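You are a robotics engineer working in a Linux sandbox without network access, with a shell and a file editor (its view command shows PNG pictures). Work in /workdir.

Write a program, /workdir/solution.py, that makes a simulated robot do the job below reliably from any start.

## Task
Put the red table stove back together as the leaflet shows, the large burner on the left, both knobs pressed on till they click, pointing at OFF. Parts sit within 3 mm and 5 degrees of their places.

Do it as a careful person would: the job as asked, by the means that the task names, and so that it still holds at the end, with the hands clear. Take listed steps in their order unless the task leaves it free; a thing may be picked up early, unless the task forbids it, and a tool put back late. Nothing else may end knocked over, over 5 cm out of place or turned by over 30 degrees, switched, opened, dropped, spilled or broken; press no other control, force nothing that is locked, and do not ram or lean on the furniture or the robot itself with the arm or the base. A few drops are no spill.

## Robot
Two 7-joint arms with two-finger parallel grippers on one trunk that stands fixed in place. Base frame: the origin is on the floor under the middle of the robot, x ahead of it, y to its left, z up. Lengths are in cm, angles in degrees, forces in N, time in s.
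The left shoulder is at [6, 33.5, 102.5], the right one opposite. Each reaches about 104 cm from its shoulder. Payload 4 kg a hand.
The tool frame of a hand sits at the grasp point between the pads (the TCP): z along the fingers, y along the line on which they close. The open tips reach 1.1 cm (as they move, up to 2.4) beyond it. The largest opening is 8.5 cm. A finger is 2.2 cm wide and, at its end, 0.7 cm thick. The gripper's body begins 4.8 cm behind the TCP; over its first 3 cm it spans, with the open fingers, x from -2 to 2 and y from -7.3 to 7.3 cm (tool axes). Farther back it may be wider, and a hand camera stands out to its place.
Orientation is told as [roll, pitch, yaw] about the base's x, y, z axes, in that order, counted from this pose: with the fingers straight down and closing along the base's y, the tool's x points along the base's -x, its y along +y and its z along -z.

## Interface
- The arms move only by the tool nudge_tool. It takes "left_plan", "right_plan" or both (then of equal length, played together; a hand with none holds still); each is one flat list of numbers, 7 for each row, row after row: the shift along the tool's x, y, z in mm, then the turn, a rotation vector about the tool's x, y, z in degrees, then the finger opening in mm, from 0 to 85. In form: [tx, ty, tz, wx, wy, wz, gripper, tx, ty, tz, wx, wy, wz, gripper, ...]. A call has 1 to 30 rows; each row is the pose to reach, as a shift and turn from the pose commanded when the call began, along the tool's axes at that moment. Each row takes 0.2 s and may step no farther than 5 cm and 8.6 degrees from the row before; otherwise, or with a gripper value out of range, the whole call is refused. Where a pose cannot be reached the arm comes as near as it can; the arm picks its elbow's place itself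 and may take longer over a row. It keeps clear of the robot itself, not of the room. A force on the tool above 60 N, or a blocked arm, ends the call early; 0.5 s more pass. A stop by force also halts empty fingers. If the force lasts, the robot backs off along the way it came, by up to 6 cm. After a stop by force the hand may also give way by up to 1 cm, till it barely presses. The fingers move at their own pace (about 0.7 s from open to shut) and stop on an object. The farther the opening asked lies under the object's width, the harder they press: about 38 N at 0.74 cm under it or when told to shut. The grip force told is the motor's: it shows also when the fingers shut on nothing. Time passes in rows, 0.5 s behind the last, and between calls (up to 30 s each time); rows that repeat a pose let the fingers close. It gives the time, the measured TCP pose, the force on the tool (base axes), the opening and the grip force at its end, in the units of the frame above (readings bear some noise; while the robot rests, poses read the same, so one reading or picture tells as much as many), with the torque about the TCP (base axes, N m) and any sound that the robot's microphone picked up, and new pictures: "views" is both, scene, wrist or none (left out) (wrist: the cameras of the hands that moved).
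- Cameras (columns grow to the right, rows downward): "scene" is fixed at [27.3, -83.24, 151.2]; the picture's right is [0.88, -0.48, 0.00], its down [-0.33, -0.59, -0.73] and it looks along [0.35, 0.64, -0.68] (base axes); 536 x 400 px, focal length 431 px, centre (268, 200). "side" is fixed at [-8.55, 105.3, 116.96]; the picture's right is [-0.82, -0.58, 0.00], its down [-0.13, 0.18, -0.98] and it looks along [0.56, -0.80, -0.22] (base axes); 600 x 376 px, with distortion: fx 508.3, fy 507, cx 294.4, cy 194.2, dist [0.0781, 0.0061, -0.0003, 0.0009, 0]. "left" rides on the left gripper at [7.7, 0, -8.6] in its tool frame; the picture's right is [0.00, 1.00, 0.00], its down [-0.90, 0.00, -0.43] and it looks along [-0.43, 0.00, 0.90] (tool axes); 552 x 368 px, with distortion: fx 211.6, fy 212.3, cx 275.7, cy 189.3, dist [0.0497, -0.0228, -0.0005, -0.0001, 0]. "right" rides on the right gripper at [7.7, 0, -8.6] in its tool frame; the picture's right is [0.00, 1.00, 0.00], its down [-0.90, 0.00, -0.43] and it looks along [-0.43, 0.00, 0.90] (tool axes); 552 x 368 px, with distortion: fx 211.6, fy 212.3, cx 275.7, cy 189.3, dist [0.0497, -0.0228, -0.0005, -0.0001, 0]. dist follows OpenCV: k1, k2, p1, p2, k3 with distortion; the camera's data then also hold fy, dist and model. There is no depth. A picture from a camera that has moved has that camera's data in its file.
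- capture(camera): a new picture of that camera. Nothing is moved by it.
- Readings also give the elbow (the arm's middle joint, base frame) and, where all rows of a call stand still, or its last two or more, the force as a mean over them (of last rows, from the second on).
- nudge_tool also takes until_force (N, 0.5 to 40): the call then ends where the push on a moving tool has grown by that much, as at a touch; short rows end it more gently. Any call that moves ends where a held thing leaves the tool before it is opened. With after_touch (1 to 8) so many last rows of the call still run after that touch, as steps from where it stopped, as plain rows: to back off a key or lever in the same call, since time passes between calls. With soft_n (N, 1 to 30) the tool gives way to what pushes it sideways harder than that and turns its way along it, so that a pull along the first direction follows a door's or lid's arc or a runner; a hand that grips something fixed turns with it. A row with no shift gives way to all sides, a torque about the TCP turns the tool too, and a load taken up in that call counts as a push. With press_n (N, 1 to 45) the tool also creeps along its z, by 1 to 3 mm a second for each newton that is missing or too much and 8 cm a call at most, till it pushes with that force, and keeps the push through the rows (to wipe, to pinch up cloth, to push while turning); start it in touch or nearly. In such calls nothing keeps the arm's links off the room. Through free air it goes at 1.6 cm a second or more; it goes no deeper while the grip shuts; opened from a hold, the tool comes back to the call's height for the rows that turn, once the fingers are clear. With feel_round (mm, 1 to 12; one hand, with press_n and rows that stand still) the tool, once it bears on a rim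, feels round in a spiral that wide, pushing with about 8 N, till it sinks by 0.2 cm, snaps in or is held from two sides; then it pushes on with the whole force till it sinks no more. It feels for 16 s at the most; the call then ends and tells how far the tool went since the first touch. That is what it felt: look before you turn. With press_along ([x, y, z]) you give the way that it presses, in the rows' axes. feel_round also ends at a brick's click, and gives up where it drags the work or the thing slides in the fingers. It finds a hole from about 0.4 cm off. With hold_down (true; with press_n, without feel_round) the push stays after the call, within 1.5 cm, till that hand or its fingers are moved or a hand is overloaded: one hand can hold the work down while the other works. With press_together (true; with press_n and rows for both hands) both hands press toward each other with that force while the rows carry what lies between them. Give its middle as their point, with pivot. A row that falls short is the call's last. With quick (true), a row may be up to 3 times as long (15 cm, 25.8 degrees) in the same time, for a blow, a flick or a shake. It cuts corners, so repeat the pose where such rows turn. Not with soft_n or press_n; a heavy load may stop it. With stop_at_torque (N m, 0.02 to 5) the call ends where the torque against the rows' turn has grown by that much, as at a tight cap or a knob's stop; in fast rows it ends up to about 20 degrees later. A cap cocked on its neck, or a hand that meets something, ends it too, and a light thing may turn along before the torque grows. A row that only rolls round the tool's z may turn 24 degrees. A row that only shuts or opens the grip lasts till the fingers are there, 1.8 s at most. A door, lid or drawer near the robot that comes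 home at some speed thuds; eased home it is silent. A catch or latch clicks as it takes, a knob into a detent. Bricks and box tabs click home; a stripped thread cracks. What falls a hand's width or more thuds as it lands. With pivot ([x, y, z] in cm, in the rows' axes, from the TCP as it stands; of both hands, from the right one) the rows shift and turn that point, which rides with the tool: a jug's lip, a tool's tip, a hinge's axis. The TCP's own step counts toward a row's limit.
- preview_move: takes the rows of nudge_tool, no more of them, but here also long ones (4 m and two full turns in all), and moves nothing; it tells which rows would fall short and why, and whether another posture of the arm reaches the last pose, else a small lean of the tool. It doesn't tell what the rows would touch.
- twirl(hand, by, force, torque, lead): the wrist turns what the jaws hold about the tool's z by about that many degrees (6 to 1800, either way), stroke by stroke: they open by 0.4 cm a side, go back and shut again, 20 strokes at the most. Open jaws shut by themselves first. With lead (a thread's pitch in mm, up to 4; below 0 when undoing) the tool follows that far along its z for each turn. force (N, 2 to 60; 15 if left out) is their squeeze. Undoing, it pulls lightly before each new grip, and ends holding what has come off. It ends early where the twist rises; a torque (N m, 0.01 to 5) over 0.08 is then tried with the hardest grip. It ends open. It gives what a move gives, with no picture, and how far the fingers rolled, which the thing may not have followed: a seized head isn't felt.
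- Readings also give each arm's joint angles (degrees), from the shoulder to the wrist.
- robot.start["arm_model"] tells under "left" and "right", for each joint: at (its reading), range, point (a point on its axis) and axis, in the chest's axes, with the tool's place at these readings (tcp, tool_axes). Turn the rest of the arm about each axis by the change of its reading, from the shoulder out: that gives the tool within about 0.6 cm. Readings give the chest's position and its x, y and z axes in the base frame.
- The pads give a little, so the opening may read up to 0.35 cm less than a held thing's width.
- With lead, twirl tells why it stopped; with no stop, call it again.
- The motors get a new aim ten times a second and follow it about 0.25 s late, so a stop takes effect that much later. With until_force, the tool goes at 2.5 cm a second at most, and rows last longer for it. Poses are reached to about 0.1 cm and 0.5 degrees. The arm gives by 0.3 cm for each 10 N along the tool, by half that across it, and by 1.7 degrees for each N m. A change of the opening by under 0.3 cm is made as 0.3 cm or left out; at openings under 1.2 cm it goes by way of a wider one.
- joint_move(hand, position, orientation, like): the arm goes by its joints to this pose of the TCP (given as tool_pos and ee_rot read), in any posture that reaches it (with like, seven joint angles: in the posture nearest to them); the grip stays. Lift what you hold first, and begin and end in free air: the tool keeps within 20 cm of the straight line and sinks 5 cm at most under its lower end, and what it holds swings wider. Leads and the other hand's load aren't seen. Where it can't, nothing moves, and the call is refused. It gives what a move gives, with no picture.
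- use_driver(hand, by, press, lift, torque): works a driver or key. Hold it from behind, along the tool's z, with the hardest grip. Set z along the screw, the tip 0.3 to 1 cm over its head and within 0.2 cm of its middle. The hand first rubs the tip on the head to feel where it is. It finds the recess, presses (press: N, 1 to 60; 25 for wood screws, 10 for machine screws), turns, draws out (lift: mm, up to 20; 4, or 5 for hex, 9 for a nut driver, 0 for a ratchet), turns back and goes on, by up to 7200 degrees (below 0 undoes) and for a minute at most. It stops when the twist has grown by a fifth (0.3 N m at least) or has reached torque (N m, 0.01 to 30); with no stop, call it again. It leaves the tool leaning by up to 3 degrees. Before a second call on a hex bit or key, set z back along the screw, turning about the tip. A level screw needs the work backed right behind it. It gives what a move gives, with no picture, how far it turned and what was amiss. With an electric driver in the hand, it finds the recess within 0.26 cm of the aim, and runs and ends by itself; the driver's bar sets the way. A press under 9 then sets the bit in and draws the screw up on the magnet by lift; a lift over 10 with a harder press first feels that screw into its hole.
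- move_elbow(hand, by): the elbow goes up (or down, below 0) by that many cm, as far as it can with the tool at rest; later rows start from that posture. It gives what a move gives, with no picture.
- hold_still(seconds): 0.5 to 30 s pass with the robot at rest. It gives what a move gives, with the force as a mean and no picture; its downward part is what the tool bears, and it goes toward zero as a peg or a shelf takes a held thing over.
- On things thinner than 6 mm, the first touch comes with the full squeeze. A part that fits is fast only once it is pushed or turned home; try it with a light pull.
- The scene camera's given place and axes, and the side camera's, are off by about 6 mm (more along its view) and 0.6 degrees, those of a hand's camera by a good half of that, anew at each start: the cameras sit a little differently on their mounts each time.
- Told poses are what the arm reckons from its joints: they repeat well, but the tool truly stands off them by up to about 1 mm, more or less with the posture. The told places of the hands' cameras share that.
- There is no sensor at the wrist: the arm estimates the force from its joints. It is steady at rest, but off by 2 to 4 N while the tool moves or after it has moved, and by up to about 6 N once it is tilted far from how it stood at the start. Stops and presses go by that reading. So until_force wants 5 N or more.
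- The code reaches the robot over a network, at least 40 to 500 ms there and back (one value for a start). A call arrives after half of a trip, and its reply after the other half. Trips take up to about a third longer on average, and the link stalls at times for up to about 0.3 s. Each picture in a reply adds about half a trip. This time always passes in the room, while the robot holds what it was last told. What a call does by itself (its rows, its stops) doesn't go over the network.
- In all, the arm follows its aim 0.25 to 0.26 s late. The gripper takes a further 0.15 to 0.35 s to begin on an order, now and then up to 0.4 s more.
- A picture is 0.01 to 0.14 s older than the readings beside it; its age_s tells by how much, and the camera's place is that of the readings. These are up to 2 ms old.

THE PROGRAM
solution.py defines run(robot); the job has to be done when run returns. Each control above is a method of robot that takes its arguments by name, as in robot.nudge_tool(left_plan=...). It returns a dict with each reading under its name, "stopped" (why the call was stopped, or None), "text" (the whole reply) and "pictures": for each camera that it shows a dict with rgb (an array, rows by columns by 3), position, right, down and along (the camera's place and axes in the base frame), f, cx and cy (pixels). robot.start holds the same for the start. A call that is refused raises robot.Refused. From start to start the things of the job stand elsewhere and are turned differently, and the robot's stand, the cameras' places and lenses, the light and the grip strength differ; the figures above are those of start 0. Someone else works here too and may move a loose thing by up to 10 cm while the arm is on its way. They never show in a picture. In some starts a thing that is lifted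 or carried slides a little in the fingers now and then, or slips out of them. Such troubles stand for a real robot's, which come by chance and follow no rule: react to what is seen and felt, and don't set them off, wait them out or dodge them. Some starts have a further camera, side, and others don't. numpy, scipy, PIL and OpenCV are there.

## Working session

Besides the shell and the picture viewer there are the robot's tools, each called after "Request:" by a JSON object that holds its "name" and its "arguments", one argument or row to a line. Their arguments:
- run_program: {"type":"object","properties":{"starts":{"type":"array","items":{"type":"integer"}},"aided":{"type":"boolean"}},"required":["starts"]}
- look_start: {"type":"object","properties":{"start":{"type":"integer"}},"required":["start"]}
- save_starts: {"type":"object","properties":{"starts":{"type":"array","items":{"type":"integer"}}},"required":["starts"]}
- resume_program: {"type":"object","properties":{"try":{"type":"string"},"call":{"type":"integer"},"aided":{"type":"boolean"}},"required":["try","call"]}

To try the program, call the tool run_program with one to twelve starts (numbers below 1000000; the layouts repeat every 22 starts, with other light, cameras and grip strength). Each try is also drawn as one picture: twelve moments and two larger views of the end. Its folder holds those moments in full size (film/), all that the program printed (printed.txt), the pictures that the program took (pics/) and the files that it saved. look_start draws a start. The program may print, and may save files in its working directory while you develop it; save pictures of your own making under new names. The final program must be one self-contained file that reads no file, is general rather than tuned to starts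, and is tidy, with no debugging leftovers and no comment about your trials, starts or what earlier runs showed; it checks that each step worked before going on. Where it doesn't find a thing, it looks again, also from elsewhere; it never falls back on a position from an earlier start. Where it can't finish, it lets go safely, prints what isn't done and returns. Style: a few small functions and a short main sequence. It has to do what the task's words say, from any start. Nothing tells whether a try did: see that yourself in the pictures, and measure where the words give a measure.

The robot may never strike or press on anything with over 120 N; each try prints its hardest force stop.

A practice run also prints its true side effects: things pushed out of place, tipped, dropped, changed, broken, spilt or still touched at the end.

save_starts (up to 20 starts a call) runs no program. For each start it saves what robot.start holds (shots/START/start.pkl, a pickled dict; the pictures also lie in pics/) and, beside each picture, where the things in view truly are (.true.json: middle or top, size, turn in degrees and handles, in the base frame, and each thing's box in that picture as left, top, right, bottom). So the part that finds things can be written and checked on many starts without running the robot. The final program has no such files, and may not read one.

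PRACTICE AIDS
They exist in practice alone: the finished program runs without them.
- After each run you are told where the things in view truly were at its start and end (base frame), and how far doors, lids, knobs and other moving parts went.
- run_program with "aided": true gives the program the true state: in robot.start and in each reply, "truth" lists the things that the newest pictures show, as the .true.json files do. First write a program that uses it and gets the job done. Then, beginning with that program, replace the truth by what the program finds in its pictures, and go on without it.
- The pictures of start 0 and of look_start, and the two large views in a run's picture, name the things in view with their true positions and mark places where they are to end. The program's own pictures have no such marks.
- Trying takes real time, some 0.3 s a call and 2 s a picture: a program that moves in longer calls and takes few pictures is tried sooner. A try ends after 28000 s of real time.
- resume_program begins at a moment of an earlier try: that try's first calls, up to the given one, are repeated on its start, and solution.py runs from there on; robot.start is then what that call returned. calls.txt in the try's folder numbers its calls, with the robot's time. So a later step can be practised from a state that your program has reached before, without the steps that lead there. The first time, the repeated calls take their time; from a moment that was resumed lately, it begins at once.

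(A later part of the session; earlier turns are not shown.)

```bash
cd /workdir && cat core.py
```

```text
"""Puts the red table stove back together in the leaflet's order.

The hand cameras are calibrated on the stove and then find the parts. Each part is measured on the
table, in the hand and at its place, lowered in by touch, and checked. Lengths are in cm, angles in
degrees. A pose is a 4 x 4 matrix; a hand's stance is x, y, z, heading, tilt and roll.
"""
from dataclasses import dataclass, field

import cv2
import numpy as np
from numpy.linalg import inv, norm
from scipy.optimize import least_squares
from scipy.spatial.transform import Rotation

UP = np.array([0, 0, 1.0])
CAMERA = np.array([7.7, 0, -8.6])
CAMERA_PITCH = 25.5
WIDE_OPEN = 8.5
ATTEMPTS = 6

# The stove's frame lies in the middle of its top, x toward its back.
STOVE_HALF = np.array([11.5, 20.5])
STOVE_HEIGHT = 6.0
USUAL_TABLE_HEIGHT = 74.0
BURNERS = {"large": np.array([2.8, 10.5, 0]), "small": np.array([2.8, -10.5, 0])}
SPINDLES = {"left": np.array([-8.3, 4, 0]), "right": np.array([-8.3, -4, 0])}
LABEL_FROM_SPINDLE = np.array([3.27, 0.07, 0])
SEAT_HEIGHT, SPINDLE_HEIGHT = 1.4, 1.8
WORK_HALF_WIDTH = 61

PALE, DARK, BRASS, RED = range(4)
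WOOD = np.array([185, 145, 104.0])


class Setback(Exception):
    """Something went wrong that may be tried again."""


class GiveUp(Exception):
    """The job cannot be finished."""


# ---------------------------------------------------------------- geometry

def toward(degrees):
    angle = np.radians(degrees)
    return np.stack([np.cos(angle), np.sin(angle), 0 * angle], -1)


def wrap(degrees, period=360):
    return (degrees + period / 2) % period - period / 2


def ramp(value, low, high):
    return np.clip((value - low) / (high - low), 0, 1)


def grid(half_x, half_y, step):
    x, y = np.meshgrid(np.arange(-half_x, half_x + 1e-6, step), np.arange(-half_y, half_y + 1e-6, step))
    return np.c_[x.ravel(), y.ravel(), np.zeros(x.size)]


def make_pose(position, rotation):
    return np.r_[np.c_[rotation, position], [[0, 0, 0, 1]]]


def upright(position, yaw=0):
    return make_pose(position, Rotation.from_euler("z", yaw, degrees=True).as_matrix())


def nudged(pose, shift, turn=(0, 0, 0)):
    """The pose shifted, and turned about its own origin, along the base's axes."""
    return make_pose(pose[:3, 3] + shift, Rotation.from_rotvec(turn, degrees=True).as_matrix() @ pose[:3, :3])


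def apply(pose, points):
    return points @ pose[:3, :3].T + pose[:3, 3]


def yaw_of(pose):
    return np.degrees(np.arctan2(pose[1, 0] - pose[0, 1], pose[0, 0] + pose[1, 1]))


def lean_of(pose):
    return np.degrees(np.arccos(np.clip(pose[2, 2], -1, 1)))


def hand_pose(stance):
    """At heading 0 the camera is on the far side of the hand; tilt leans the wrist back."""
    heading, tilt, roll = stance[3:]
    return make_pose(stance[:3], Rotation.from_euler("ZXY", [heading, roll, -tilt], degrees=True).as_matrix()
                     * [1, -1, -1])


def stance_of(pose):
    heading, roll, pitch = Rotation.from_matrix(pose[:3, :3] * [1, -1, -1]).as_euler("ZXY", degrees=True)
    return np.r_[pose[:3, 3], heading, -pitch, roll]


def raised(stance, height):
    return stance + np.r_[UP * height, 0, 0, 0]


def fingertip(opening):
    """How far the fingertips reach beyond the TCP."""
    return np.sqrt(5.75 ** 2 - (opening / 2 - 0.55) ** 2) - 3.3


def hand_hull(opening):
    """Points on the fingers, body, wrist and camera, in the tool frame."""
    sections = ((0, 1.1, 0.75), (1, 1.1, 1.05), (2.3, 1.1, 1.4), (3.75, 1.35, 2), (5, 1.95, 3.1))
    fingers = [(x, side * (opening / 2 + y), fingertip(opening) - back) for back, half, thick in sections
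               for x in (-half, 0, half) for side in (-1, 1) for y in (0, thick)]
    knuckles = [(x, side * (5.4 + 0.23 * opening), z) for x in (-2, 2) for side in (-1, 1) for z in (-6.5, -8.5)]
    wrist = [4.5 * toward(angle) + UP * z for angle in range(0, 360, 45) for z in (-7, -11, -15, -23, -31)]
    camera = [CAMERA + (x, y, z) for x in (-2, 2) for y in (-2, 2) for z in (-2, 1.5)]
    return np.array(fingers + knuckles + wrist + camera)


def hand_outlines(opening):
    """Polygons, in the tool frame, that cover the hand in its own camera's picture."""
    finger = np.array([(1.1, 0, 0.1), (1.1, 0.9, 0.1), (1.1, 1.6, -3.1), (1.1, 3.1, -3.5), (1.1, 3.5, -4),
                       (1.1, 7.5 - opening / 5, -8), (-2, -0.1, -8), (-1.1, -0.05, -3.5), (-1.1, -0.05, 0.1)])
    finger += [0, opening / 2, fingertip(opening)]
    return finger, finger * [1, -1, 1], np.array([(2, -6, -5.1), (2, 6, -5.1), (2, 6, -8), (2, -6, -8)])


# ---------------------------------------------------------------- the parts

def circle(radius, top, bottom=None, count=36):
    """Edge points: x, y, outward normal, and height where the wall is hidden and where it shows.
    A negative radius makes a hole."""
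    normals = toward(np.linspace(0, 360, count, endpoint=False))[:, :2]
    return np.c_[radius * normals, normals, np.tile([top, top if bottom is None else bottom], (count, 1))]


def bars(start, end, width, top, bottom, yaws):
    """Edge points along both sides of radial bars."""
    return np.array([[*(along * toward(yaw) + width / 2 * toward(yaw + side))[:2], *toward(yaw + side)[:2], top, bottom]
                     for yaw in yaws for along in np.linspace(start, end, 8) for side in (-90, 90)])


def patch(colour, radii, height, yaws=range(0, 360, 30)):
    """Surface points: x, y, z and the colour that they should show."""
    return np.array([[*(radius * toward(yaw))[:2], height, colour] for radius in radii for yaw in yaws])


@dataclass
class Shape:
    """How a thing looks: its round edges and its face, then the edges and marks that tell its yaw."""
    rims: np.ndarray
    face: np.ndarray
    spokes: np.ndarray = field(default_factory=lambda: np.zeros((0, 6)))
    marks: np.ndarray = None


@dataclass
class Grip:
    """A way to hold a part. The pads' lowest corner stands at height low and covers bite of the part;
    back and side move it off the middle; headings go in steps from the part's yaw."""
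    width: float
    opening: float
    low: float
    bite: float
    back: float = 0
    side: float = 0
    roll: float = 0
    step: float = 15

    def stance(self, pose, heading, tilt):
        slope = np.tan(np.radians(tilt))
        back = self.back + (min(self.bite / slope, 2.2 * np.cos(np.radians(tilt))) - self.bite * slope) / 2
        corner = self.side * toward(heading + 90) - back * toward(heading) + self.low * UP
        hand = hand_pose(np.r_[corner, heading, tilt, self.roll])
        hand[:3, 3] = apply(hand, np.array([1.1, 0, -fingertip(self.width)]))
        return stance_of(pose @ upright(0 * UP, -yaw_of(pose)) @ hand)


@dataclass(eq=False)
class Kind:
    """A kind of part. Its foot stands at level over the stove's top when it is home and sinks by
    depth on the way in; its looks repeat every period degrees; turning grips can hold it any way round."""
    name: str
    radius: float
    height: float
    level: float
    depth: float
    shape: Shape
    grips: list
    period: float = 1e-6
    turning_grips: list = None


@dataclass(eq=False)
class Part:
    kind: Kind
    pose: np.ndarray


@dataclass(eq=False)
class Step:
    """A kind of part and where it goes, in the stove's frame. It is aimed at a landmark that stands
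    on the same axis at that level; with no landmark, at the spindle by its OFF label."""
    name: str
    kind: Kind
    spot: np.ndarray
    yaw: float = 0
    landmark: Shape = None
    landmark_level: float = 0
    snaps: bool = False


def round_grip(radius, low, bite):
    return [Grip(2 * radius, 2 * radius + 1.6, low, bite)]


def seat_shape(outer, hole):
    return Shape(np.r_[circle(-hole, SEAT_HEIGHT), circle(outer, 1.2, 1.1)],
                 patch(PALE, [(outer + hole) / 2], SEAT_HEIGHT))


def rim_shape(radius):
    return Shape(np.r_[circle(radius, 1.2, count=48), circle(0.42 - radius, 1.2)], patch(PALE, [radius - 0.2], 1.2))


def drip_ring(size, radius, hole):
    shape = Shape(np.r_[rim_shape(radius).rims, circle(-hole, 0.5)], patch(PALE, [hole + 1.2, radius - 1.6], 0.3))
    grips = [Grip(0.45, 1.5, 0.42, 0.45, side=side * (radius - 0.55), roll=-18 * side) for side in (-1, 1)]
    return Kind(f"{size} drip ring", radius, 1.2, 0, 1.4, shape, grips)


def burner_cup(size, radius, recess):
    shape = Shape(np.r_[circle(radius - 0.08, 2.8), circle(-recess, 2.8)], patch(PALE, [0.6, radius - 0.45], 2.8))
    return Kind(f"{size} burner cup", radius, 2.8, 0.2, 1.2, shape, round_grip(radius, 1.35, 0.7))


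def burner_crown(size, radius, recess):
    shape = Shape(np.r_[circle(radius - 0.1, 1.7), circle(-recess, 1.7)], patch(BRASS, [0.5, radius - 0.7], 1.7))
    return Kind(f"{size} burner crown", radius, 1.7, 2.3, 0.7, shape, round_grip(radius, 0.55, 0.6))


def burner_cap(size, radius):
    shape = Shape(circle(radius, 1.0, 0.6, count=48), patch(DARK, [0.8, radius - 0.6], 1.1))
    return Kind(f"{size} burner cap", radius, 1.2, 3.4, 0.6, shape, round_grip(radius, 0.45, 0.35))


def pan_support(size, radius, hoop):
    arms = (0, 90, 180, 270)
    shape = Shape(np.r_[circle(hoop + 0.3, 0.5, 0), circle(0.3 - hoop, 0.5, 0)],
                  patch(DARK, [hoop], 0.4, range(0, 360, 15)), bars(3.6, radius - 0.3, 0.45, 5.5, 4.5, arms),
                  patch(DARK, np.linspace(3.6, radius - 0.3, 8), 5.3, arms))
    grips = [Grip(0.5, 2.6, 3.8, 1.2, back=hoop - 0.2, step=90)]
    return Kind(f"{size} pan support", radius, 5.5, 0.3, 0.9, shape, grips, period=90)


SEATS = {"large": seat_shape(2.18, 1.35), "small": seat_shape(1.78, 1.15)}
RINGS = {"large": drip_ring("large", 6.72, 2.15), "small": drip_ring("small", 5.92, 1.8)}
CUPS = {"large": burner_cup("large", 2.7, 1.85), "small": burner_cup("small", 2.2, 1.4)}
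CROWNS = {"large": burner_crown("large", 2.9, 1.32), "small": burner_crown("small", 2.4, 1.03)}
CAPS = {"large": burner_cap("large", 2.7), "small": burner_cap("small", 2.2)}
SUPPORTS = {"large": pan_support("large", 7.8, 5.61), "small": pan_support("small", 7.0, 4.82)}
BEZEL = Kind("bezel", 2.2, 0.8, 0, 0.8,
             Shape(np.r_[circle(2.1, 0.7), circle(-0.63, 0.8, count=24)], patch(PALE, [1.1, 1.6], 0.8)),
             round_grip(2.2, 0.15, 0.4))
KNOB = Kind("knob", 1.7, 2.5, 0.8, 1.0,
            Shape(circle(1.7, 1.1, 0), patch(DARK, [0.8, 1.3], 1.2), bars(0.4, 1.3, 0.3, 2.5, 2.5, [0]),
                  patch(PALE, np.linspace(0.4, 1.3, 8), 2.5, [0])),
            [Grip(1.2, 2.8, 1.35, 0.6, step=360)], period=360, turning_grips=round_grip(1.7, 0.2, 0.6))


def leaflet_steps():
    layers = ((RINGS, 0, lambda size: (SEATS[size], 0)),
              (CUPS, 0, lambda size: (SEATS[size], 0)),
              (CROWNS, 0, lambda size: (CUPS[size].shape, CUPS[size].level)),
              (CAPS, 0, lambda size: (CROWNS[size].shape, CROWNS[size].level)),
              (SUPPORTS, 45, lambda size: (rim_shape(RINGS[size].radius), 0)))
    return ([Step(kinds[size].name, kinds[size], spot, yaw, *landmark(size))
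             for kinds, yaw, landmark in layers for size, spot in BURNERS.items()]
            + [Step(f"{side} {kind.name}", kind, spot, snaps=kind is KNOB)
               for kind in (BEZEL, KNOB) for side, spot in SPINDLES.items()])


# ---------------------------------------------------------------- seeing

def remounted(eye, axes, mount):
    """A camera's place and axes, corrected by its mount's shift and turn."""
    return eye + mount[:3] @ axes, Rotation.from_rotvec(mount[3:], degrees=True).as_matrix() @ axes


class View:
    """A hand camera's picture, redrawn as if the camera looked straight down."""
    FOCAL, HALF = 230, 300

    def __init__(self, picture, mount, balance, hidden):
        self.source = picture, hidden
        self.told = np.array(picture["position"]), np.array([picture[axis] for axis in ("right", "down", "along")])
        self.eye, self.axes = remounted(*self.told, mount)
        u, v = self.source_pixels(picture)
        rgb = cv2.GaussianBlur(np.float32(picture["rgb"] * balance), (0, 0), 0.7)
        self.rgb = cv2.remap(rgb, u, v, cv2.INTER_CUBIC, borderMode=cv2.BORDER_REPLICATE)
        self.seen = np.uint8((u > 2) & (v > 2) & (u < rgb.shape[1] - 3) & (v < rgb.shape[0] - 3))
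        self.seen[[0, -1]] = self.seen[:, [0, -1]] = 0
        for outline in hidden:
            cv2.fillPoly(self.seen, [np.int32(self.pixel(outline).round())], 0)
        self.seen = cv2.erode(self.seen, np.ones((3, 3), np.uint8))
        self.edges, self.colours = self.thin_edges(), self.colour_shares()

    def source_pixels(self, picture):
        slopes = (np.arange(2 * self.HALF) - self.HALF) / self.FOCAL
        rays = np.dstack([*np.meshgrid(slopes, slopes), -np.ones((len(slopes),) * 2)]) @ self.axes.T
        x, y = np.float32(np.moveaxis(rays[..., :2] / np.maximum(rays[..., 2:], 0.05), -1, 0))
        k1, k2, p1, p2, k3 = picture.get("dist", np.zeros(5))
        square = np.minimum(x * x + y * y, 3)
        gain = 1 + square * (k1 + square * (k2 + square * k3))
        u = picture["f"] * (x * gain + 2 * p1 * x * y + p2 * (square + 2 * x * x))
        v = picture.get("fy", picture["f"]) * (y * gain + 2 * p2 * x * y + p1 * (square + 2 * y * y))
        return np.float32(u + picture["cx"]), np.float32(v + picture["cy"])

    def thin_edges(self):
        """Edge strength up to 1, as a complex number whose angle is twice the edge's."""
        slope = (cv2.Sobel(self.rgb, -1, 1, 0) + 1j * cv2.Sobel(self.rgb, -1, 0, 1)) / 8
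        power = np.float32((np.abs(slope) ** 2).sum(-1))
        return (slope ** 2).sum(-1) / (cv2.dilate(power, np.ones((3, 3))) + 60)

    def colour_shares(self):
        red, green, blue = np.moveaxis(np.maximum(self.rgb, 0) + 4, -1, 0)
        grey = ramp(np.minimum(green, blue) / red, 0.66, 0.8)
        return np.dstack([grey * ramp(red, 60, 110), np.maximum(grey, ramp(red, 90, 60)) * ramp(red, 160, 90),
                          ramp((green - blue) / red, 0.28, 0.38),
                          ramp((red - green) / red, 0.25, 0.4) * ramp(blue / green, 0.84, 0.92)])

    def pixel(self, points):
        return (points[..., :2] - self.eye[:2]) * (self.FOCAL / (self.eye[2] - points[..., 2:])) + self.HALF

    def index(self, points):
        pixel = np.clip(self.pixel(points) + 0.5, 0, 2 * self.HALF - 1).astype(int)
        return pixel[..., 1], pixel[..., 0]

    def trust(self, points):
        """Views from straight above count most."""
        slope = norm(points[:, :2] - self.eye[:2], axis=1) / (self.eye[2] - points[:, 2])
        return np.maximum(1 - slope, 0) ** 2

    def outline(self, edges, feet, rotation):
        """Where a thing's edge points stand as seen from here, and their normals."""
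        points = edges[:, [0, 1, 4]] @ rotation.T + feet[..., None, :]
        normals = edges[:, 2:4] @ rotation[:, :2].T
        shows = ((self.eye - points) * normals).sum(-1) > 0
        return points + (shows * (edges[:, 5] - edges[:, 4]))[..., None] * rotation[:, 2], normals
< truncated lines 351-714 >
...ove, spot), *remounted(*told, x[:6])) - seen for spot, told, seen in marks]
        return np.r_[np.ravel(errors), x[:6], 15 * (stove[2, 3] - STOVE_HEIGHT - USUAL_TABLE_HEIGHT)]

    marks = []
    looks = ((-1, -3, 20, 0, 35), (-1, 0, 25, -50, 25), (-2, 5, 16, 10, 48), (-2, 3, 18, 55, 20), (-4, 0, 16, 10, 12))
    for shift in (0, 3):
        for x, y, distance, swing, tilt in looks:
            point = apply(cell.stove, np.array([x - shift, y * arm.sign, 0]))
            view = cell.look(arm, point, distance + shift, arm.bearing(point) + swing * arm.sign, tilt)
            marks += [(spot, view.told, direction(place, view.eye, view.axes))
                      for spot, place in sightings(view, cell.stove)]
        result = least_squares(misfit, np.zeros(10), loss="cauchy", f_scale=0.7)
        if np.sum(norm(result.fun[:-7].reshape(-1, 2), axis=1) < 1.5) >= 11:
            arm.mount, cell.stove = result.x[:6], nudged(cell.stove, result.x[6:9], result.x[9] * UP)
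            return
    raise GiveUp(f"the {arm.side} hand's camera could not be calibrated")


def spot_parts(cell, views, kinds):
    """The loose parts that the views show, at most one for each of the kinds."""
    step, half = 0.3, (30, WORK_HALF_WIDTH + 2)
    feet = apply(cell.stove, grid(*half, step) + [3, 0, 0])
    feet[:, 2] = cell.ground(feet)
    covered = np.float32(colours_at(views, feet + UP)[:, :RED].sum(-1) > 0.35).reshape(-1, int(2 * half[0] / step) + 1)
    taken = [apply(cell.stove, spot) for spot in (*BURNERS.values(), *SPINDLES.values())]
    free = np.all([norm(feet[:, :2] - place[:2], axis=1) > 1.5 for place in taken], axis=0)
    candidates = []
    for kind in dict.fromkeys(kinds):
        stencil = np.zeros((41, 41), np.float32)
        stencil[tuple(np.int32(np.round(kind.shape.face[:, 1::-1] / step) + 20).T)] = 1
        places = feet[free & (cv2.filter2D(covered, -1, stencil / stencil.sum()).ravel() > 0.4)]
        scores = likeness(views, kind.shape, places)
        for _ in range(5 if len(places) else 0):
            around = places[scores.argmax()] + grid(step, step, step / 3)
            fine = likeness(views, kind.shape, around)
            candidates.append((fine.max(), kind, around[fine.argmax()]))
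            scores[norm(places - around[fine.argmax()], axis=1) < 3] = 0
    parts, kinds = [], list(kinds)
    for score, kind, foot in sorted(candidates, key=lambda candidate: -candidate[0]):
        if score > 0.2 and kind in kinds and all(norm(foot - part.pose[:3, 3]) > 0.7 * max(kind.radius, part.kind.radius) + 1
                                                 for part in parts):
            kinds.remove(kind)
            parts.append(Part(kind, best_yaw(views, kind.shape, upright(foot))))
    return parts


def spot_leaflet(cell, views):
    """The front, right and left edge of the leaflet's foot behind the stove, in the stove's frame."""
    points = grid(7, 31, 0.5) + [STOVE_HALF[0] + 9, 0, -STOVE_HEIGHT]
    places = apply(cell.stove, points)
    paper = colours_at(views, places)[:, PALE] > 0.6
    for part in cell.loose:
        paper &= norm(places - part.pose[:3, 3], axis=1) > part.kind.radius + 2
    if paper.sum() < 100:
        return None
    front = np.percentile(points[paper, 0], 1)
    foot = points[paper & (points[:, 0] < front + 4), 1]
    return front, foot.min(), foot.max()


def survey(cell, steps, shift=0):
    """Looks over the whole table for the parts of these steps."""
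    views = []
    for arm in cell.arms:
        for x, y, distance, heading, tilt in ((-17, -6, 30, -25, 18), (-17, 16, 32, -10, 15),
                                              (10, 38, 38, 0, 28), (-12, 42, 36, 0, 15)):
            point = apply(cell.stove, np.array([x + shift / 2, (y - shift) * arm.sign, -STOVE_HEIGHT]))
            views.append(cell.look(arm, point, distance, heading * arm.sign, tilt, slant=tilt - 18))
    cell.loose = spot_parts(cell, views, [step.kind for step in steps])
    cell.leaflet = cell.leaflet or spot_leaflet(cell, views)


# ---------------------------------------------------------------- choosing a grasp

@dataclass
class Plan:
    cost: float
    arm: Arm
    grip: Grip
    tilt: float
    pick_heading: float
    place_heading: float
    goal: np.ndarray


IMPOSSIBLE = 500


def awkwardness(cell, arm, grip, pose, headings, tilt):
    """A cost for holding a part in that pose at each heading: reach, twist and nearness to other things."""
    stances = np.array([grip.stance(pose, heading, tilt) for heading in headings])
    points = np.array([apply(hand_pose(stance), hand_hull(grip.opening)) for stance in stances])
    twist = np.abs(wrap(headings - arm.bearing(pose[:3, 3])))
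    crowded = (stances[:, 1] - cell.park_stance(cell.other(arm))[1]) * arm.sign < 22
    astray = (np.abs(apply(inv(cell.stove), points)[..., 1]) > WORK_HALF_WIDTH).any(axis=1)
    cost = 0.1 * twist + IMPOSSIBLE * ((twist > 125) + crowded * 1 + (arm.overreach(stances) > 0)) + 60 * astray
    for pad, penalty in ((0.2, 150), (0.6, 25), (1.3, 8)):
        tops = cell.surface(points, pad, axis=pose[:3, 3])
        cost += penalty * ((tops > pose[2, 3] + 0.1) & (points[..., 2] < tops + pad)).any(axis=1)
    return cost


def choose_plan(cell, part, grips, goals):
    """The easiest way to take the part to one of the goals."""
    plans = []
    for arm, grip, tilt in ((a, g, t) for a in cell.arms for g in grips for t in range(10, 56, 5)):
        turns = np.arange(0, 360, grip.step)
        picks = wrap(yaw_of(part.pose) + turns)
        pick_costs = awkwardness(cell, arm, grip, part.pose, picks, tilt)
        for goal in goals:
            places = wrap(yaw_of(goal) + turns)
            swing = places - picks[:, None]
            costs = (pick_costs[:, None] + awkwardness(cell, arm, grip, goal, places, tilt) + 0.02 * np.abs(swing)
                     + 0.3 * np.abs(wrap(yaw_of(part.pose) + swing - yaw_of(goal), part.kind.period)))
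            pick, place = np.unravel_index(costs.argmin(), costs.shape)
            plans.append(Plan(costs.min() + 0.5 * abs(tilt - 20), arm, grip, tilt, picks[pick], places[place], goal))
    return min(plans, key=lambda plan: plan.cost)


def handy_spots(cell, part, goal):
    """Free places on the table, near the robot, from which a part is easier to take to its goal."""
    feet = apply(cell.stove, grid(0, 33, 3) + [-STOVE_HALF[0] - 7, 0, -STOVE_HEIGHT])
    free = feet[cell.surface(feet, part.kind.radius + 2.5, axis=part.pose[:3, 3]) <= feet[:, 2] + 0.1]
    nearest = sorted(free, key=lambda foot: norm(foot - goal[:3, 3]) + 1.2 * norm(foot - part.pose[:3, 3]))
    return [upright(foot, yaw_of(goal)) for foot in nearest[:3]]


# ---------------------------------------------------------------- handling a part

def look_closely(cell, plan, pose, heading, height, slant=None):
    return cell.look(plan.arm, pose[:3, 3] + height * UP, 15.5, heading, plan.tilt, slant)


def aim_at(cell, plan, step):
    """The pose that the step's part is to have, measured from where the hand will put it."""
    for slant in (None, 12, -10):
        if step.landmark is None:
            view = look_closely(cell, plan, plan.goal, plan.place_heading, 0, slant)
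            label = locate_label(view, cell.stove @ upright(step.spot + LABEL_FROM_SPINDLE), (0.65, 0.6, 0.6))
            axis = None if label is None else label - cell.stove[:3, :3] @ LABEL_FROM_SPINDLE
        else:
            guess = cell.stove @ upright(step.spot + step.landmark_level * UP)
            view = look_closely(cell, plan, guess, plan.place_heading, step.landmark.face[0, 2], slant)
            found = locate([view], step.landmark, guess, 0.8, sag=0.1)
            axis = None if found is None else found[:3, 3]
        if axis is not None:
            return make_pose(np.r_[axis[:2], plan.goal[2, 3]], plan.goal[:3, :3])
    raise Setback("its place is not as it should be")


def in_hand(arm, held, search):
    """The held part, with its pose in the hand measured anew."""
    if arm.width < 0.15:
        raise Setback("it is no longer in the hand")
    pose = locate([arm.view()], held.kind.shape, arm.pose @ held.pose, search, sag=0.2,
                  lean=3.0 if held.kind.radius > 4 else 0.0)
    return held if pose is None else Part(held.kind, inv(arm.pose) @ pose)


def clear_of(stance, distance):
    """The stance drawn back, up and along the roll of the fingers."""
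    return stance + np.r_[-distance * hand_pose(stance * [1, 1, 1, 1, 0, 1])[:3, 2], 0, 0, 0]


def pick_up(cell, plan, part):
    """Measures the part from close by, grips and lifts it. Gives it with its pose in the hand."""
    arm, grip = plan.arm, plan.grip
    view = look_closely(cell, plan, part.pose, plan.pick_heading, part.kind.height)
    pose = locate([view], part.kind.shape, part.pose, 1.2, sag=0.1, span=180 if part.kind is KNOB else 20)
    if pose is None or abs(wrap(yaw_of(pose) - yaw_of(part.pose))) > 25:
        raise Setback("it is not where it was")
    grasp = grip.stance(pose, plan.pick_heading + wrap(yaw_of(pose) - yaw_of(part.pose)), plan.tilt)
    grasp[2] += part.pose[2, 3] - pose[2, 3]
    part.pose = make_pose(np.r_[pose[:2, 3], part.pose[2, 3]], pose[:3, :3])
    arm.opening = grip.opening
    cell.travel(arm, clear_of(grasp, 2.5))
    arm.settle(clear_of(grasp, 2.5))
    arm.follow([grasp], pace=0.5, until_force=10)
    if arm.stance[2] > grasp[2] + 0.3:
        raise Setback("the fingers met something")
    arm.set_fingers(0)
    if abs(arm.width - grip.width) > (0.3 if grip.width < 1 else 0.5):
        raise Setback("the fingers did not get it")
    cell.loose.remove(part)
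    held = Part(part.kind, inv(arm.pose) @ part.pose)
    arm.follow([raised(arm.stance, 1.2)], pace=0.5)
    return in_hand(arm, held, 1.2)


def stance_for(held, goal, heading):
    """The stance near that heading which holds the part upright at the goal."""
    stance = stance_of(goal @ inv(held.pose))
    turn = wrap(heading - stance[3])
    return stance_of(goal @ upright(0 * UP, turn - wrap(turn, held.kind.period)) @ inv(held.pose))


def let_go(arm, grip):
    arm.set_fingers(grip.opening - 0.2 * (grip.width > 1))
    arm.follow([clear_of(arm.stance, 2.5)], pace=1)


def set_down(cell, plan, held, spot, heading):
    """Puts the held part on the table, the hand at that heading."""
    stance = stance_for(Part(Kind(**{**vars(held.kind), "period": 1e-6}), held.pose), spot, heading)
    cell.carry(plan.arm, held, stance)
    plan.arm.follow([raised(stance, -0.1)], pace=0.3, until_force=7)
    cell.loose.append(Part(held.kind, upright(spot[:3, 3], yaw_of(plan.arm.pose @ held.pose))))
    let_go(plan.arm, plan.grip)


def insert(cell, plan, held, goal, step):
    """Lowers the held part into its place. Tells whether it went in."""
    arm, kind = plan.arm, step.kind
    cell.carry(arm, held, stance_for(held, goal, plan.place_heading))
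    clear = arm.stance[2]
    for _ in range(2):
        held = in_hand(arm, held, 0.4)
        stance = stance_for(held, goal, plan.place_heading)
        arm.settle(np.r_[stance[:2], max(clear - 0.7, stance[2] + kind.depth + 0.3), stance[3:]])
        arm.follow([raised(stance, -0.1)], pace=0.25, until_force=7)
        if arm.stance[2] - stance[2] > 0.45 * kind.depth:
            arm.press_down(10, 5, feel_round=4)
        if arm.stance[2] - stance[2] < 0.45 * kind.depth:
            return not step.snaps or any(arm.press_down(force, 15) for force in (32, 42))
        arm.follow([np.r_[arm.stance[:2], clear, arm.stance[3:]]], pace=0.5)
    return False


def is_home(cell, plan, step, goal):
    """Whether two views show the step's part sitting in its place."""
    views = [look_closely(cell, plan, goal, plan.place_heading, step.kind.height, slant) for slant in (None, 32)]
    pose = locate(views, step.kind.shape, goal, 0.5, sag=0.5, lean=6.0)
    if pose is None:
        return False
    error = inv(goal) @ pose
    return (norm(error[:2, 3]) < 0.3 and abs(error[2, 3]) < 0.3 and lean_of(error) < 5
            and abs(wrap(yaw_of(error), step.kind.period)) < 4.5)


def attempt(cell, step):
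    """One try at a step, or at bringing its part nearer. Tells whether the step is done."""
    goal = cell.stove @ upright(step.spot + step.kind.level * UP, step.yaw)
    parts = [part for part in cell.loose if part.kind is step.kind]
    if not parts:
        raise Setback("it was not found")
    part = max(parts, key=lambda part: part.pose[1, 3] * step.spot[1])
    plan = choose_plan(cell, part, step.kind.grips, [goal])
    if plan.cost > IMPOSSIBLE / 5:
        spots = handy_spots(cell, part, goal)
        detour = spots and choose_plan(cell, part, step.kind.turning_grips or step.kind.grips, spots)
        if detour and detour.cost < plan.cost - 60:
            set_down(cell, detour, pick_up(cell, detour, part), detour.goal, detour.place_heading)
            return False
    goal = aim_at(cell, plan, step)
    held = pick_up(cell, plan, part)
    if not insert(cell, plan, held, goal, step):
        set_down(cell, plan, held, part.pose, plan.pick_heading)
        raise Setback("it did not go in")
    let_go(plan.arm, plan.grip)
    cell.placed[step] = Part(step.kind, goal)
    if not is_home(cell, plan, step, goal):
        del cell.placed[step]
        raise Setback("it does not sit right")
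    return True


def free_hands(cell):
    """Sets down whatever a hand still holds, where it is, and lifts the hands off."""
    for arm in cell.arms:
        if arm.opening == 0 and arm.width > 0.15:
            arm.follow([raised(arm.stance, -10)], pace=0.5, until_force=7)
        if arm.opening < WIDE_OPEN:
            arm.set_fingers(min(arm.width + 1.2, WIDE_OPEN))
            arm.follow([raised(arm.stance, 7)], pace=2)


def install(cell, step, steps):
    for count in range(ATTEMPTS):
        try:
            if attempt(cell, step):
                return
        except Setback as setback:
            print(f"{step.name}: {setback}; looking again")
            free_hands(cell)
            survey(cell, [step for step in steps if step not in cell.placed], shift=6 * (count % 2))
    raise GiveUp(f"the {step.name} could not be put on")


def get_ready(cell):
    views = []
    for arm in cell.arms:
        arm.unfold()
    for arm in cell.arms:
        view = arm.view()
        balance_colours(arm, view)
        views.append(arm.redrawn(view))
    find_stove(cell, views)
    for arm in cell.arms:
        calibrate(cell, arm)


def run(robot):
    cell, steps = Cell(robot), leaflet_steps()
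    try:
        get_ready(cell)
        survey(cell, steps)
        for step in steps:
            install(cell, step, steps)
    except (GiveUp, Setback, robot.Refused) as reason:
        print(f"Stopping: {reason}")
        free_hands(cell)
    if cell.stove is not None:
        for arm in cell.arms:
            cell.park(arm)
    left = [step.name for step in steps if step not in cell.placed]
    print("Not done: " + ", ".join(left) if left else "The stove is together.")
```

```bash
cd /workdir && cat dev.py; cat p1.py; ls; ls shots/0/pics; cat shots/0/pics/000_scene.true.json | head -c 2500
```

```text
# ================= dev hooks (not part of the final program)
import pickle, time, sys
np.set_printoptions(precision=2, suppress=True, linewidth=200)
LOG = dict(views=[], fits=[], calls=[], truth=[])
LINES = []
STATE = dict(truth=[], n=0, t=0)
_print = print
def note(*a):
    LINES.append('[%d %.0fs] ' % (STATE['n'], STATE['t']) + ' '.join(str(x) for x in a))
def print(*a):
    note('>>>', *a); _print('[%d]' % STATE['n'], *a)
class Spy:
    def __init__(s, robot): s._r = robot; s.start = robot.start; s.Refused = robot.Refused
    def __getattr__(s, name):
        def call(**kw):
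            r = getattr(s._r, name)(**kw); STATE['n'] += 1; STATE['t'] = r.get('time', STATE['t'])
            tr = r.get('truth')
            if tr: STATE['truth'] = tr['things'] if isinstance(tr, dict) else tr
            ex = [l for l in r['text'].split('\n') if l and not l.startswith(('left_', 'right_', 'chest', 'time'))]
            opts = {k: v for k, v in kw.items() if 'plan' not in k and k != 'press_along'}
            if ex and name != 'capture': note('  text', opts, [e[:150] for e in ex])
            LOG['calls'].append((name, kw, {k: v for k, v in r.items() if k not in ('pictures', 'truth')}))
            return r
        return call
_vi = View.__init__
def _view_init(s, picture, mount, balance, hidden):
    _vi(s, picture, mount, balance, hidden); s.id = len(LOG['views'])
    LOG['views'].append(dict(position=picture['position'], along=picture['along'], mount=mount, balance=balance, hidden=hidden, truth=STATE['truth'], call=STATE['n']))
View.__init__ = _view_init
def _kinds(): return list(dict.fromkeys(s.kind for s in leaflet_steps()))
def _name(shape):
    for k in _kinds():
        if k.shape is shape: return k.name, k
    for n, s in SEATS.items():
        if s is shape: return n + ' seat', None
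    return 'rim', None
def _true(kind, p):
    c = [t for t in STATE['truth'] if (kind.name in t['name'] and not (kind is KNOB and 'bezel' in t['name']))]
    return min(c, key=lambda t: norm(np.array(t['centre']) - p)) if c else None
def _err(kind, pose):
    mid = apply(pose, UP * kind.height / 2); t = _true(kind, mid)
    if t is None: return ''
    off = {90: 45, 360: 90}.get(kind.period, 0)
    return 'err %s yaw %.1f lean %.1f/%s' % (mid - t['centre'], wrap(yaw_of(pose) - t['yaw'] - off, kind.period), lean_of(pose), t['tilt'])
_fit = fit
def fit(views, shape, pose, sag, lean):
    p, share = _fit(views, shape, pose, sag, lean); name, kind = _name(shape); who = sys._getframe(2).f_code.co_name
    sc = likeness(views, shape, pose[None, :3, 3], pose[:3, :3])[0]
    LOG['fits'].append(dict(views=[v.id for v in views], name=name, start=pose, pose=p, share=share, sag=sag, lean=lean, who=who, score=sc, guess=sys._getframe(1).f_locals.get('guess')))
    if who not in ('sightings',):
        g = sys._getframe(1).f_locals.get('guess', pose)
        note('  fit', who, name, 'v%d' % views[0].id, 'score %.2f share %.2f' % (sc, share), 'moved', (p - g)[:3, 3], '%.1f' % lean_of(p), _err(kind, p) if kind else '')
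    return p, share
def _wrap(name, show):
    f = globals()[name]
    def g(*a, **k):
        t0 = time.process_time(); r = f(*a, **k); show(r, time.process_time() - t0, *a); return r
    globals()[name] = g
_wrap('calibrate', lambda r, t, cell, arm: note('calib', arm.side, arm.mount, cell.stove[:3, 3], '%.2f' % yaw_of(cell.stove), arm.balance))
_wrap('survey', lambda r, t, cell, *a: note('survey %.1fs' % t, cell.leaflet, [(p.kind.name, p.pose[:3, 3].round(1).tolist(), round(yaw_of(p.pose))) for p in cell.loose]))
_wrap('choose_plan', lambda p, t, cell, part, *a: note('PLAN', part.kind.name, 'cost %.0f' % p.cost, p.arm.side, 'tilt', p.tilt, 'h %.0f->%.0f' % (p.pick_heading, p.place_heading), 'roll', p.grip.roll, '%.1fs' % t))
_wrap('aim_at', lambda g, t, cell, plan, step: note('  aim', (g - plan.goal)[:3, 3]))
_follow = Arm.follow
def _f(s, stances, pace=4.0, **o):
    r = _follow(s, stances, pace, **o); e = s.stance - stances[-1]
    if o or norm(e[:3]) > .25 or norm(e[3:]) > 1: note('  follow', sys._getframe(1).f_code.co_name, o, 'off', e, 'F', s.reading[s.side + '_contact_force'], 'w', s.width)
    return r
Arm.follow = _f
_run = run
def run(robot):
    try: _run(Spy(robot))
    finally:
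        open('log.txt', 'w').write('\n'.join(LINES) + '\n'); pickle.dump(LOG, open('log.pkl', 'wb'))
import core, json, glob, time, numpy as np
from core import *
class R: start={}
kinds=list(dict.fromkeys(s.kind for s in leaflet_steps()))
def layout(i):
    T={}
    for f in glob.glob(f'shots/{i}/pics/*.true.json'):
        d=json.load(open(f))
        for t in (d['things'] if isinstance(d,dict) else d):
            if 'centre' in t: T[t['name']+str(t['centre'])]=t
    return list(T.values())
if __name__=='__main__':
  for i in range(22):
    T=layout(i); cell=Cell(R); S=[t for t in T if 'table stove' in t['name']][0]['centre']; cell.stove=upright([*S[:2],80])
    L=[t for t in T if 'leaflet' in t['name']][0]['centre']; cell.leaflet=(L[0]-S[0]-11.5,L[1]-S[1]-21,L[1]-S[1]+21)
    for t in T:
        for k in kinds:
            if k.name in t['name'] and not(k is KNOB and 'bezel' in t['name']): cell.loose.append(Part(k,upright([*t['centre'][:2],74],t['yaw']+{90:45,360:90}.get(k.period,0))))
    out=[];t0=time.time(); n=len(cell.loose)
    for step in leaflet_steps():
        goal=cell.stove@upright(step.spot+step.kind.level*UP,step.yaw); parts=[p for p in cell.loose if p.kind is step.kind]
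        if not parts: out.append('-'); continue
        part=max(parts,key=lambda p:p.pose[1,3]*step.spot[1]); s=''
        for it in range(3):
            p=choose_plan(cell,part,step.kind.grips,[goal])
            if p.cost<100: break
            d=choose_plan(cell,part,step.kind.turning_grips or step.kind.grips,handy_spots(cell,part,goal))
            if d.cost>p.cost-60: break
            s+='(%s%d:%.0f)'%(d.arm.side[0],d.tilt,d.cost); part.pose=upright(d.goal[:3,3],yaw_of(part.pose)+d.place_heading-d.pick_heading)
        out.append(s+'%s%d:%.0f'%(p.arm.side[0],p.tilt,p.cost)); cell.loose.remove(part); cell.placed[step]=Part(step.kind,goal)
    print(i,n,'%.0fs'%(time.time()-t0),' '.join(out),flush=True)
a1.py
a2.py
c1.py
c2.py
c3.py
c4.py
c5.py
cal0.py
core.py
dev.py
dv.py
dv2.py
e1.py
e2.py
e3.py
kin.py
lib0.py
mk.sh
mont.py
p1.py
pics
runs
shots
solution.py
start0
tmp
vis.py
000_left.json
000_left.png
000_left.true.json
000_right.json
000_right.png
000_right.true.json
000_scene.json
000_scene.png
000_scene.true.json
000_side.json
000_side.png
000_side.true.json
{"time_s": 0.0, "things": [{"name": "large drip ring", "centre": [59.7, 28.4, 74.6], "size": [13.4, 13.4, 1.2], "yaw": 165.0, "tilt": 0, "foot_top_z": [74.0, 75.2], "box": [167, 121, 209, 147]}, {"name": "large burner cup", "centre": [57.3, 10.5, 75.4], "size": [5.4, 5.4, 2.8], "yaw": -82.0, "tilt": 0, "foot_top_z": [74.0, 76.8], "box": [193, 155, 212, 171]}, {"name": "large burner crown", "centre": [57.0, -27.3, 74.8], "size": [5.8, 5.8, 1.7], "yaw": -68.0, "tilt": 0, "foot_top_z": [74.0, 75.7], "box": [252, 244, 278, 266]}, {"name": "large burner cap", "centre": [54.4, -6.3, 74.6], "size": [5.4, 5.4, 1.2], "yaw": 157.0, "tilt": 0, "foot_top_z": [74.0, 75.2], "box": [207, 197, 228, 213]}, {"name": "large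 pan support", "centre": [82.7, 23.3, 76.7], "size": [11.8, 11.8, 5.5], "yaw": -70.0, "tilt": 0, "foot_top_z": [74.0, 79.5], "box": [235, 97, 285, 134]}, {"name": "stove knob bezel", "centre": [67.5, 15.5, 74.4], "size": [4.4, 4.4, 0.8], "yaw": -108.0, "tilt": 0, "foot_top_z": [74.0, 74.8]}, {"name": "small drip ring", "centre": [55.3, -43.8, 74.6], "size": [11.8, 11.8, 1.2], "yaw": -166.0, "tilt": 0, "foot_top_z": [74.0, 75.2], "box": [267, 288, 325, 338]}, {"name": "small burner cup", "centre": [68.6, -52.0, 75.4], "size": [4.4, 4.4, 2.8], "yaw": -169.0, "tilt": 0, "foot_top_z": [74.0, 76.8], "box": [362, 302, 385, 324]}, {"name": "small burner crown", "centre": [54.6, 2.5, 74.8], "size": [4.8, 4.8, 1.7], "yaw": 173.0, "tilt": 0, "foot_top_z": [74.0, 75.7], "box": [196, 177, 214, 191]}, {"name": "small burner cap", "centre": [55.7, -14.6, 74.6], "size": [4.4, 4.4, 1.2], "yaw": -24.0, "tilt": 0, "foot_top_z": [74.0, 75.2], "box": [227, 216, 245, 230]}, {"name": "small pan support", "centre": [82.9, -41.9, 76.7], "size": [10.6, 10.6, 5.5], "yaw": 88.0, "tilt": 0, "foot_top_z": [74.0, 79.5], "box": [365, 221, 431, 276]}, {"name": "stove knob bezel", "centre": [71.8, -36.6, 74.4], "size": [4.4, 4.4, 0.8], "yaw": 160.0, "tilt": 0, "foot_top_z": [74.0, 74.8], "box": [331, 252, 350, 268]}, {"name": "black stove knob", "centre": [74.4, 38.3, 75.2], "size": [3.4, 3.4, 2.5], "yaw": -39.0, "tilt": 0, "foot_top_z": [74.0, 76.5], "box": [213, 101, 223, 112]}, {"name": "black stove knob", "centre": [86.5, -54.9, 75.2], "size": [3.4, 3.4, 2.5], "yaw": 135.0, "tilt": 0, "foot_top_z": [74.0, 76.5], "box": [438, 280, 456, 300]}]}
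```

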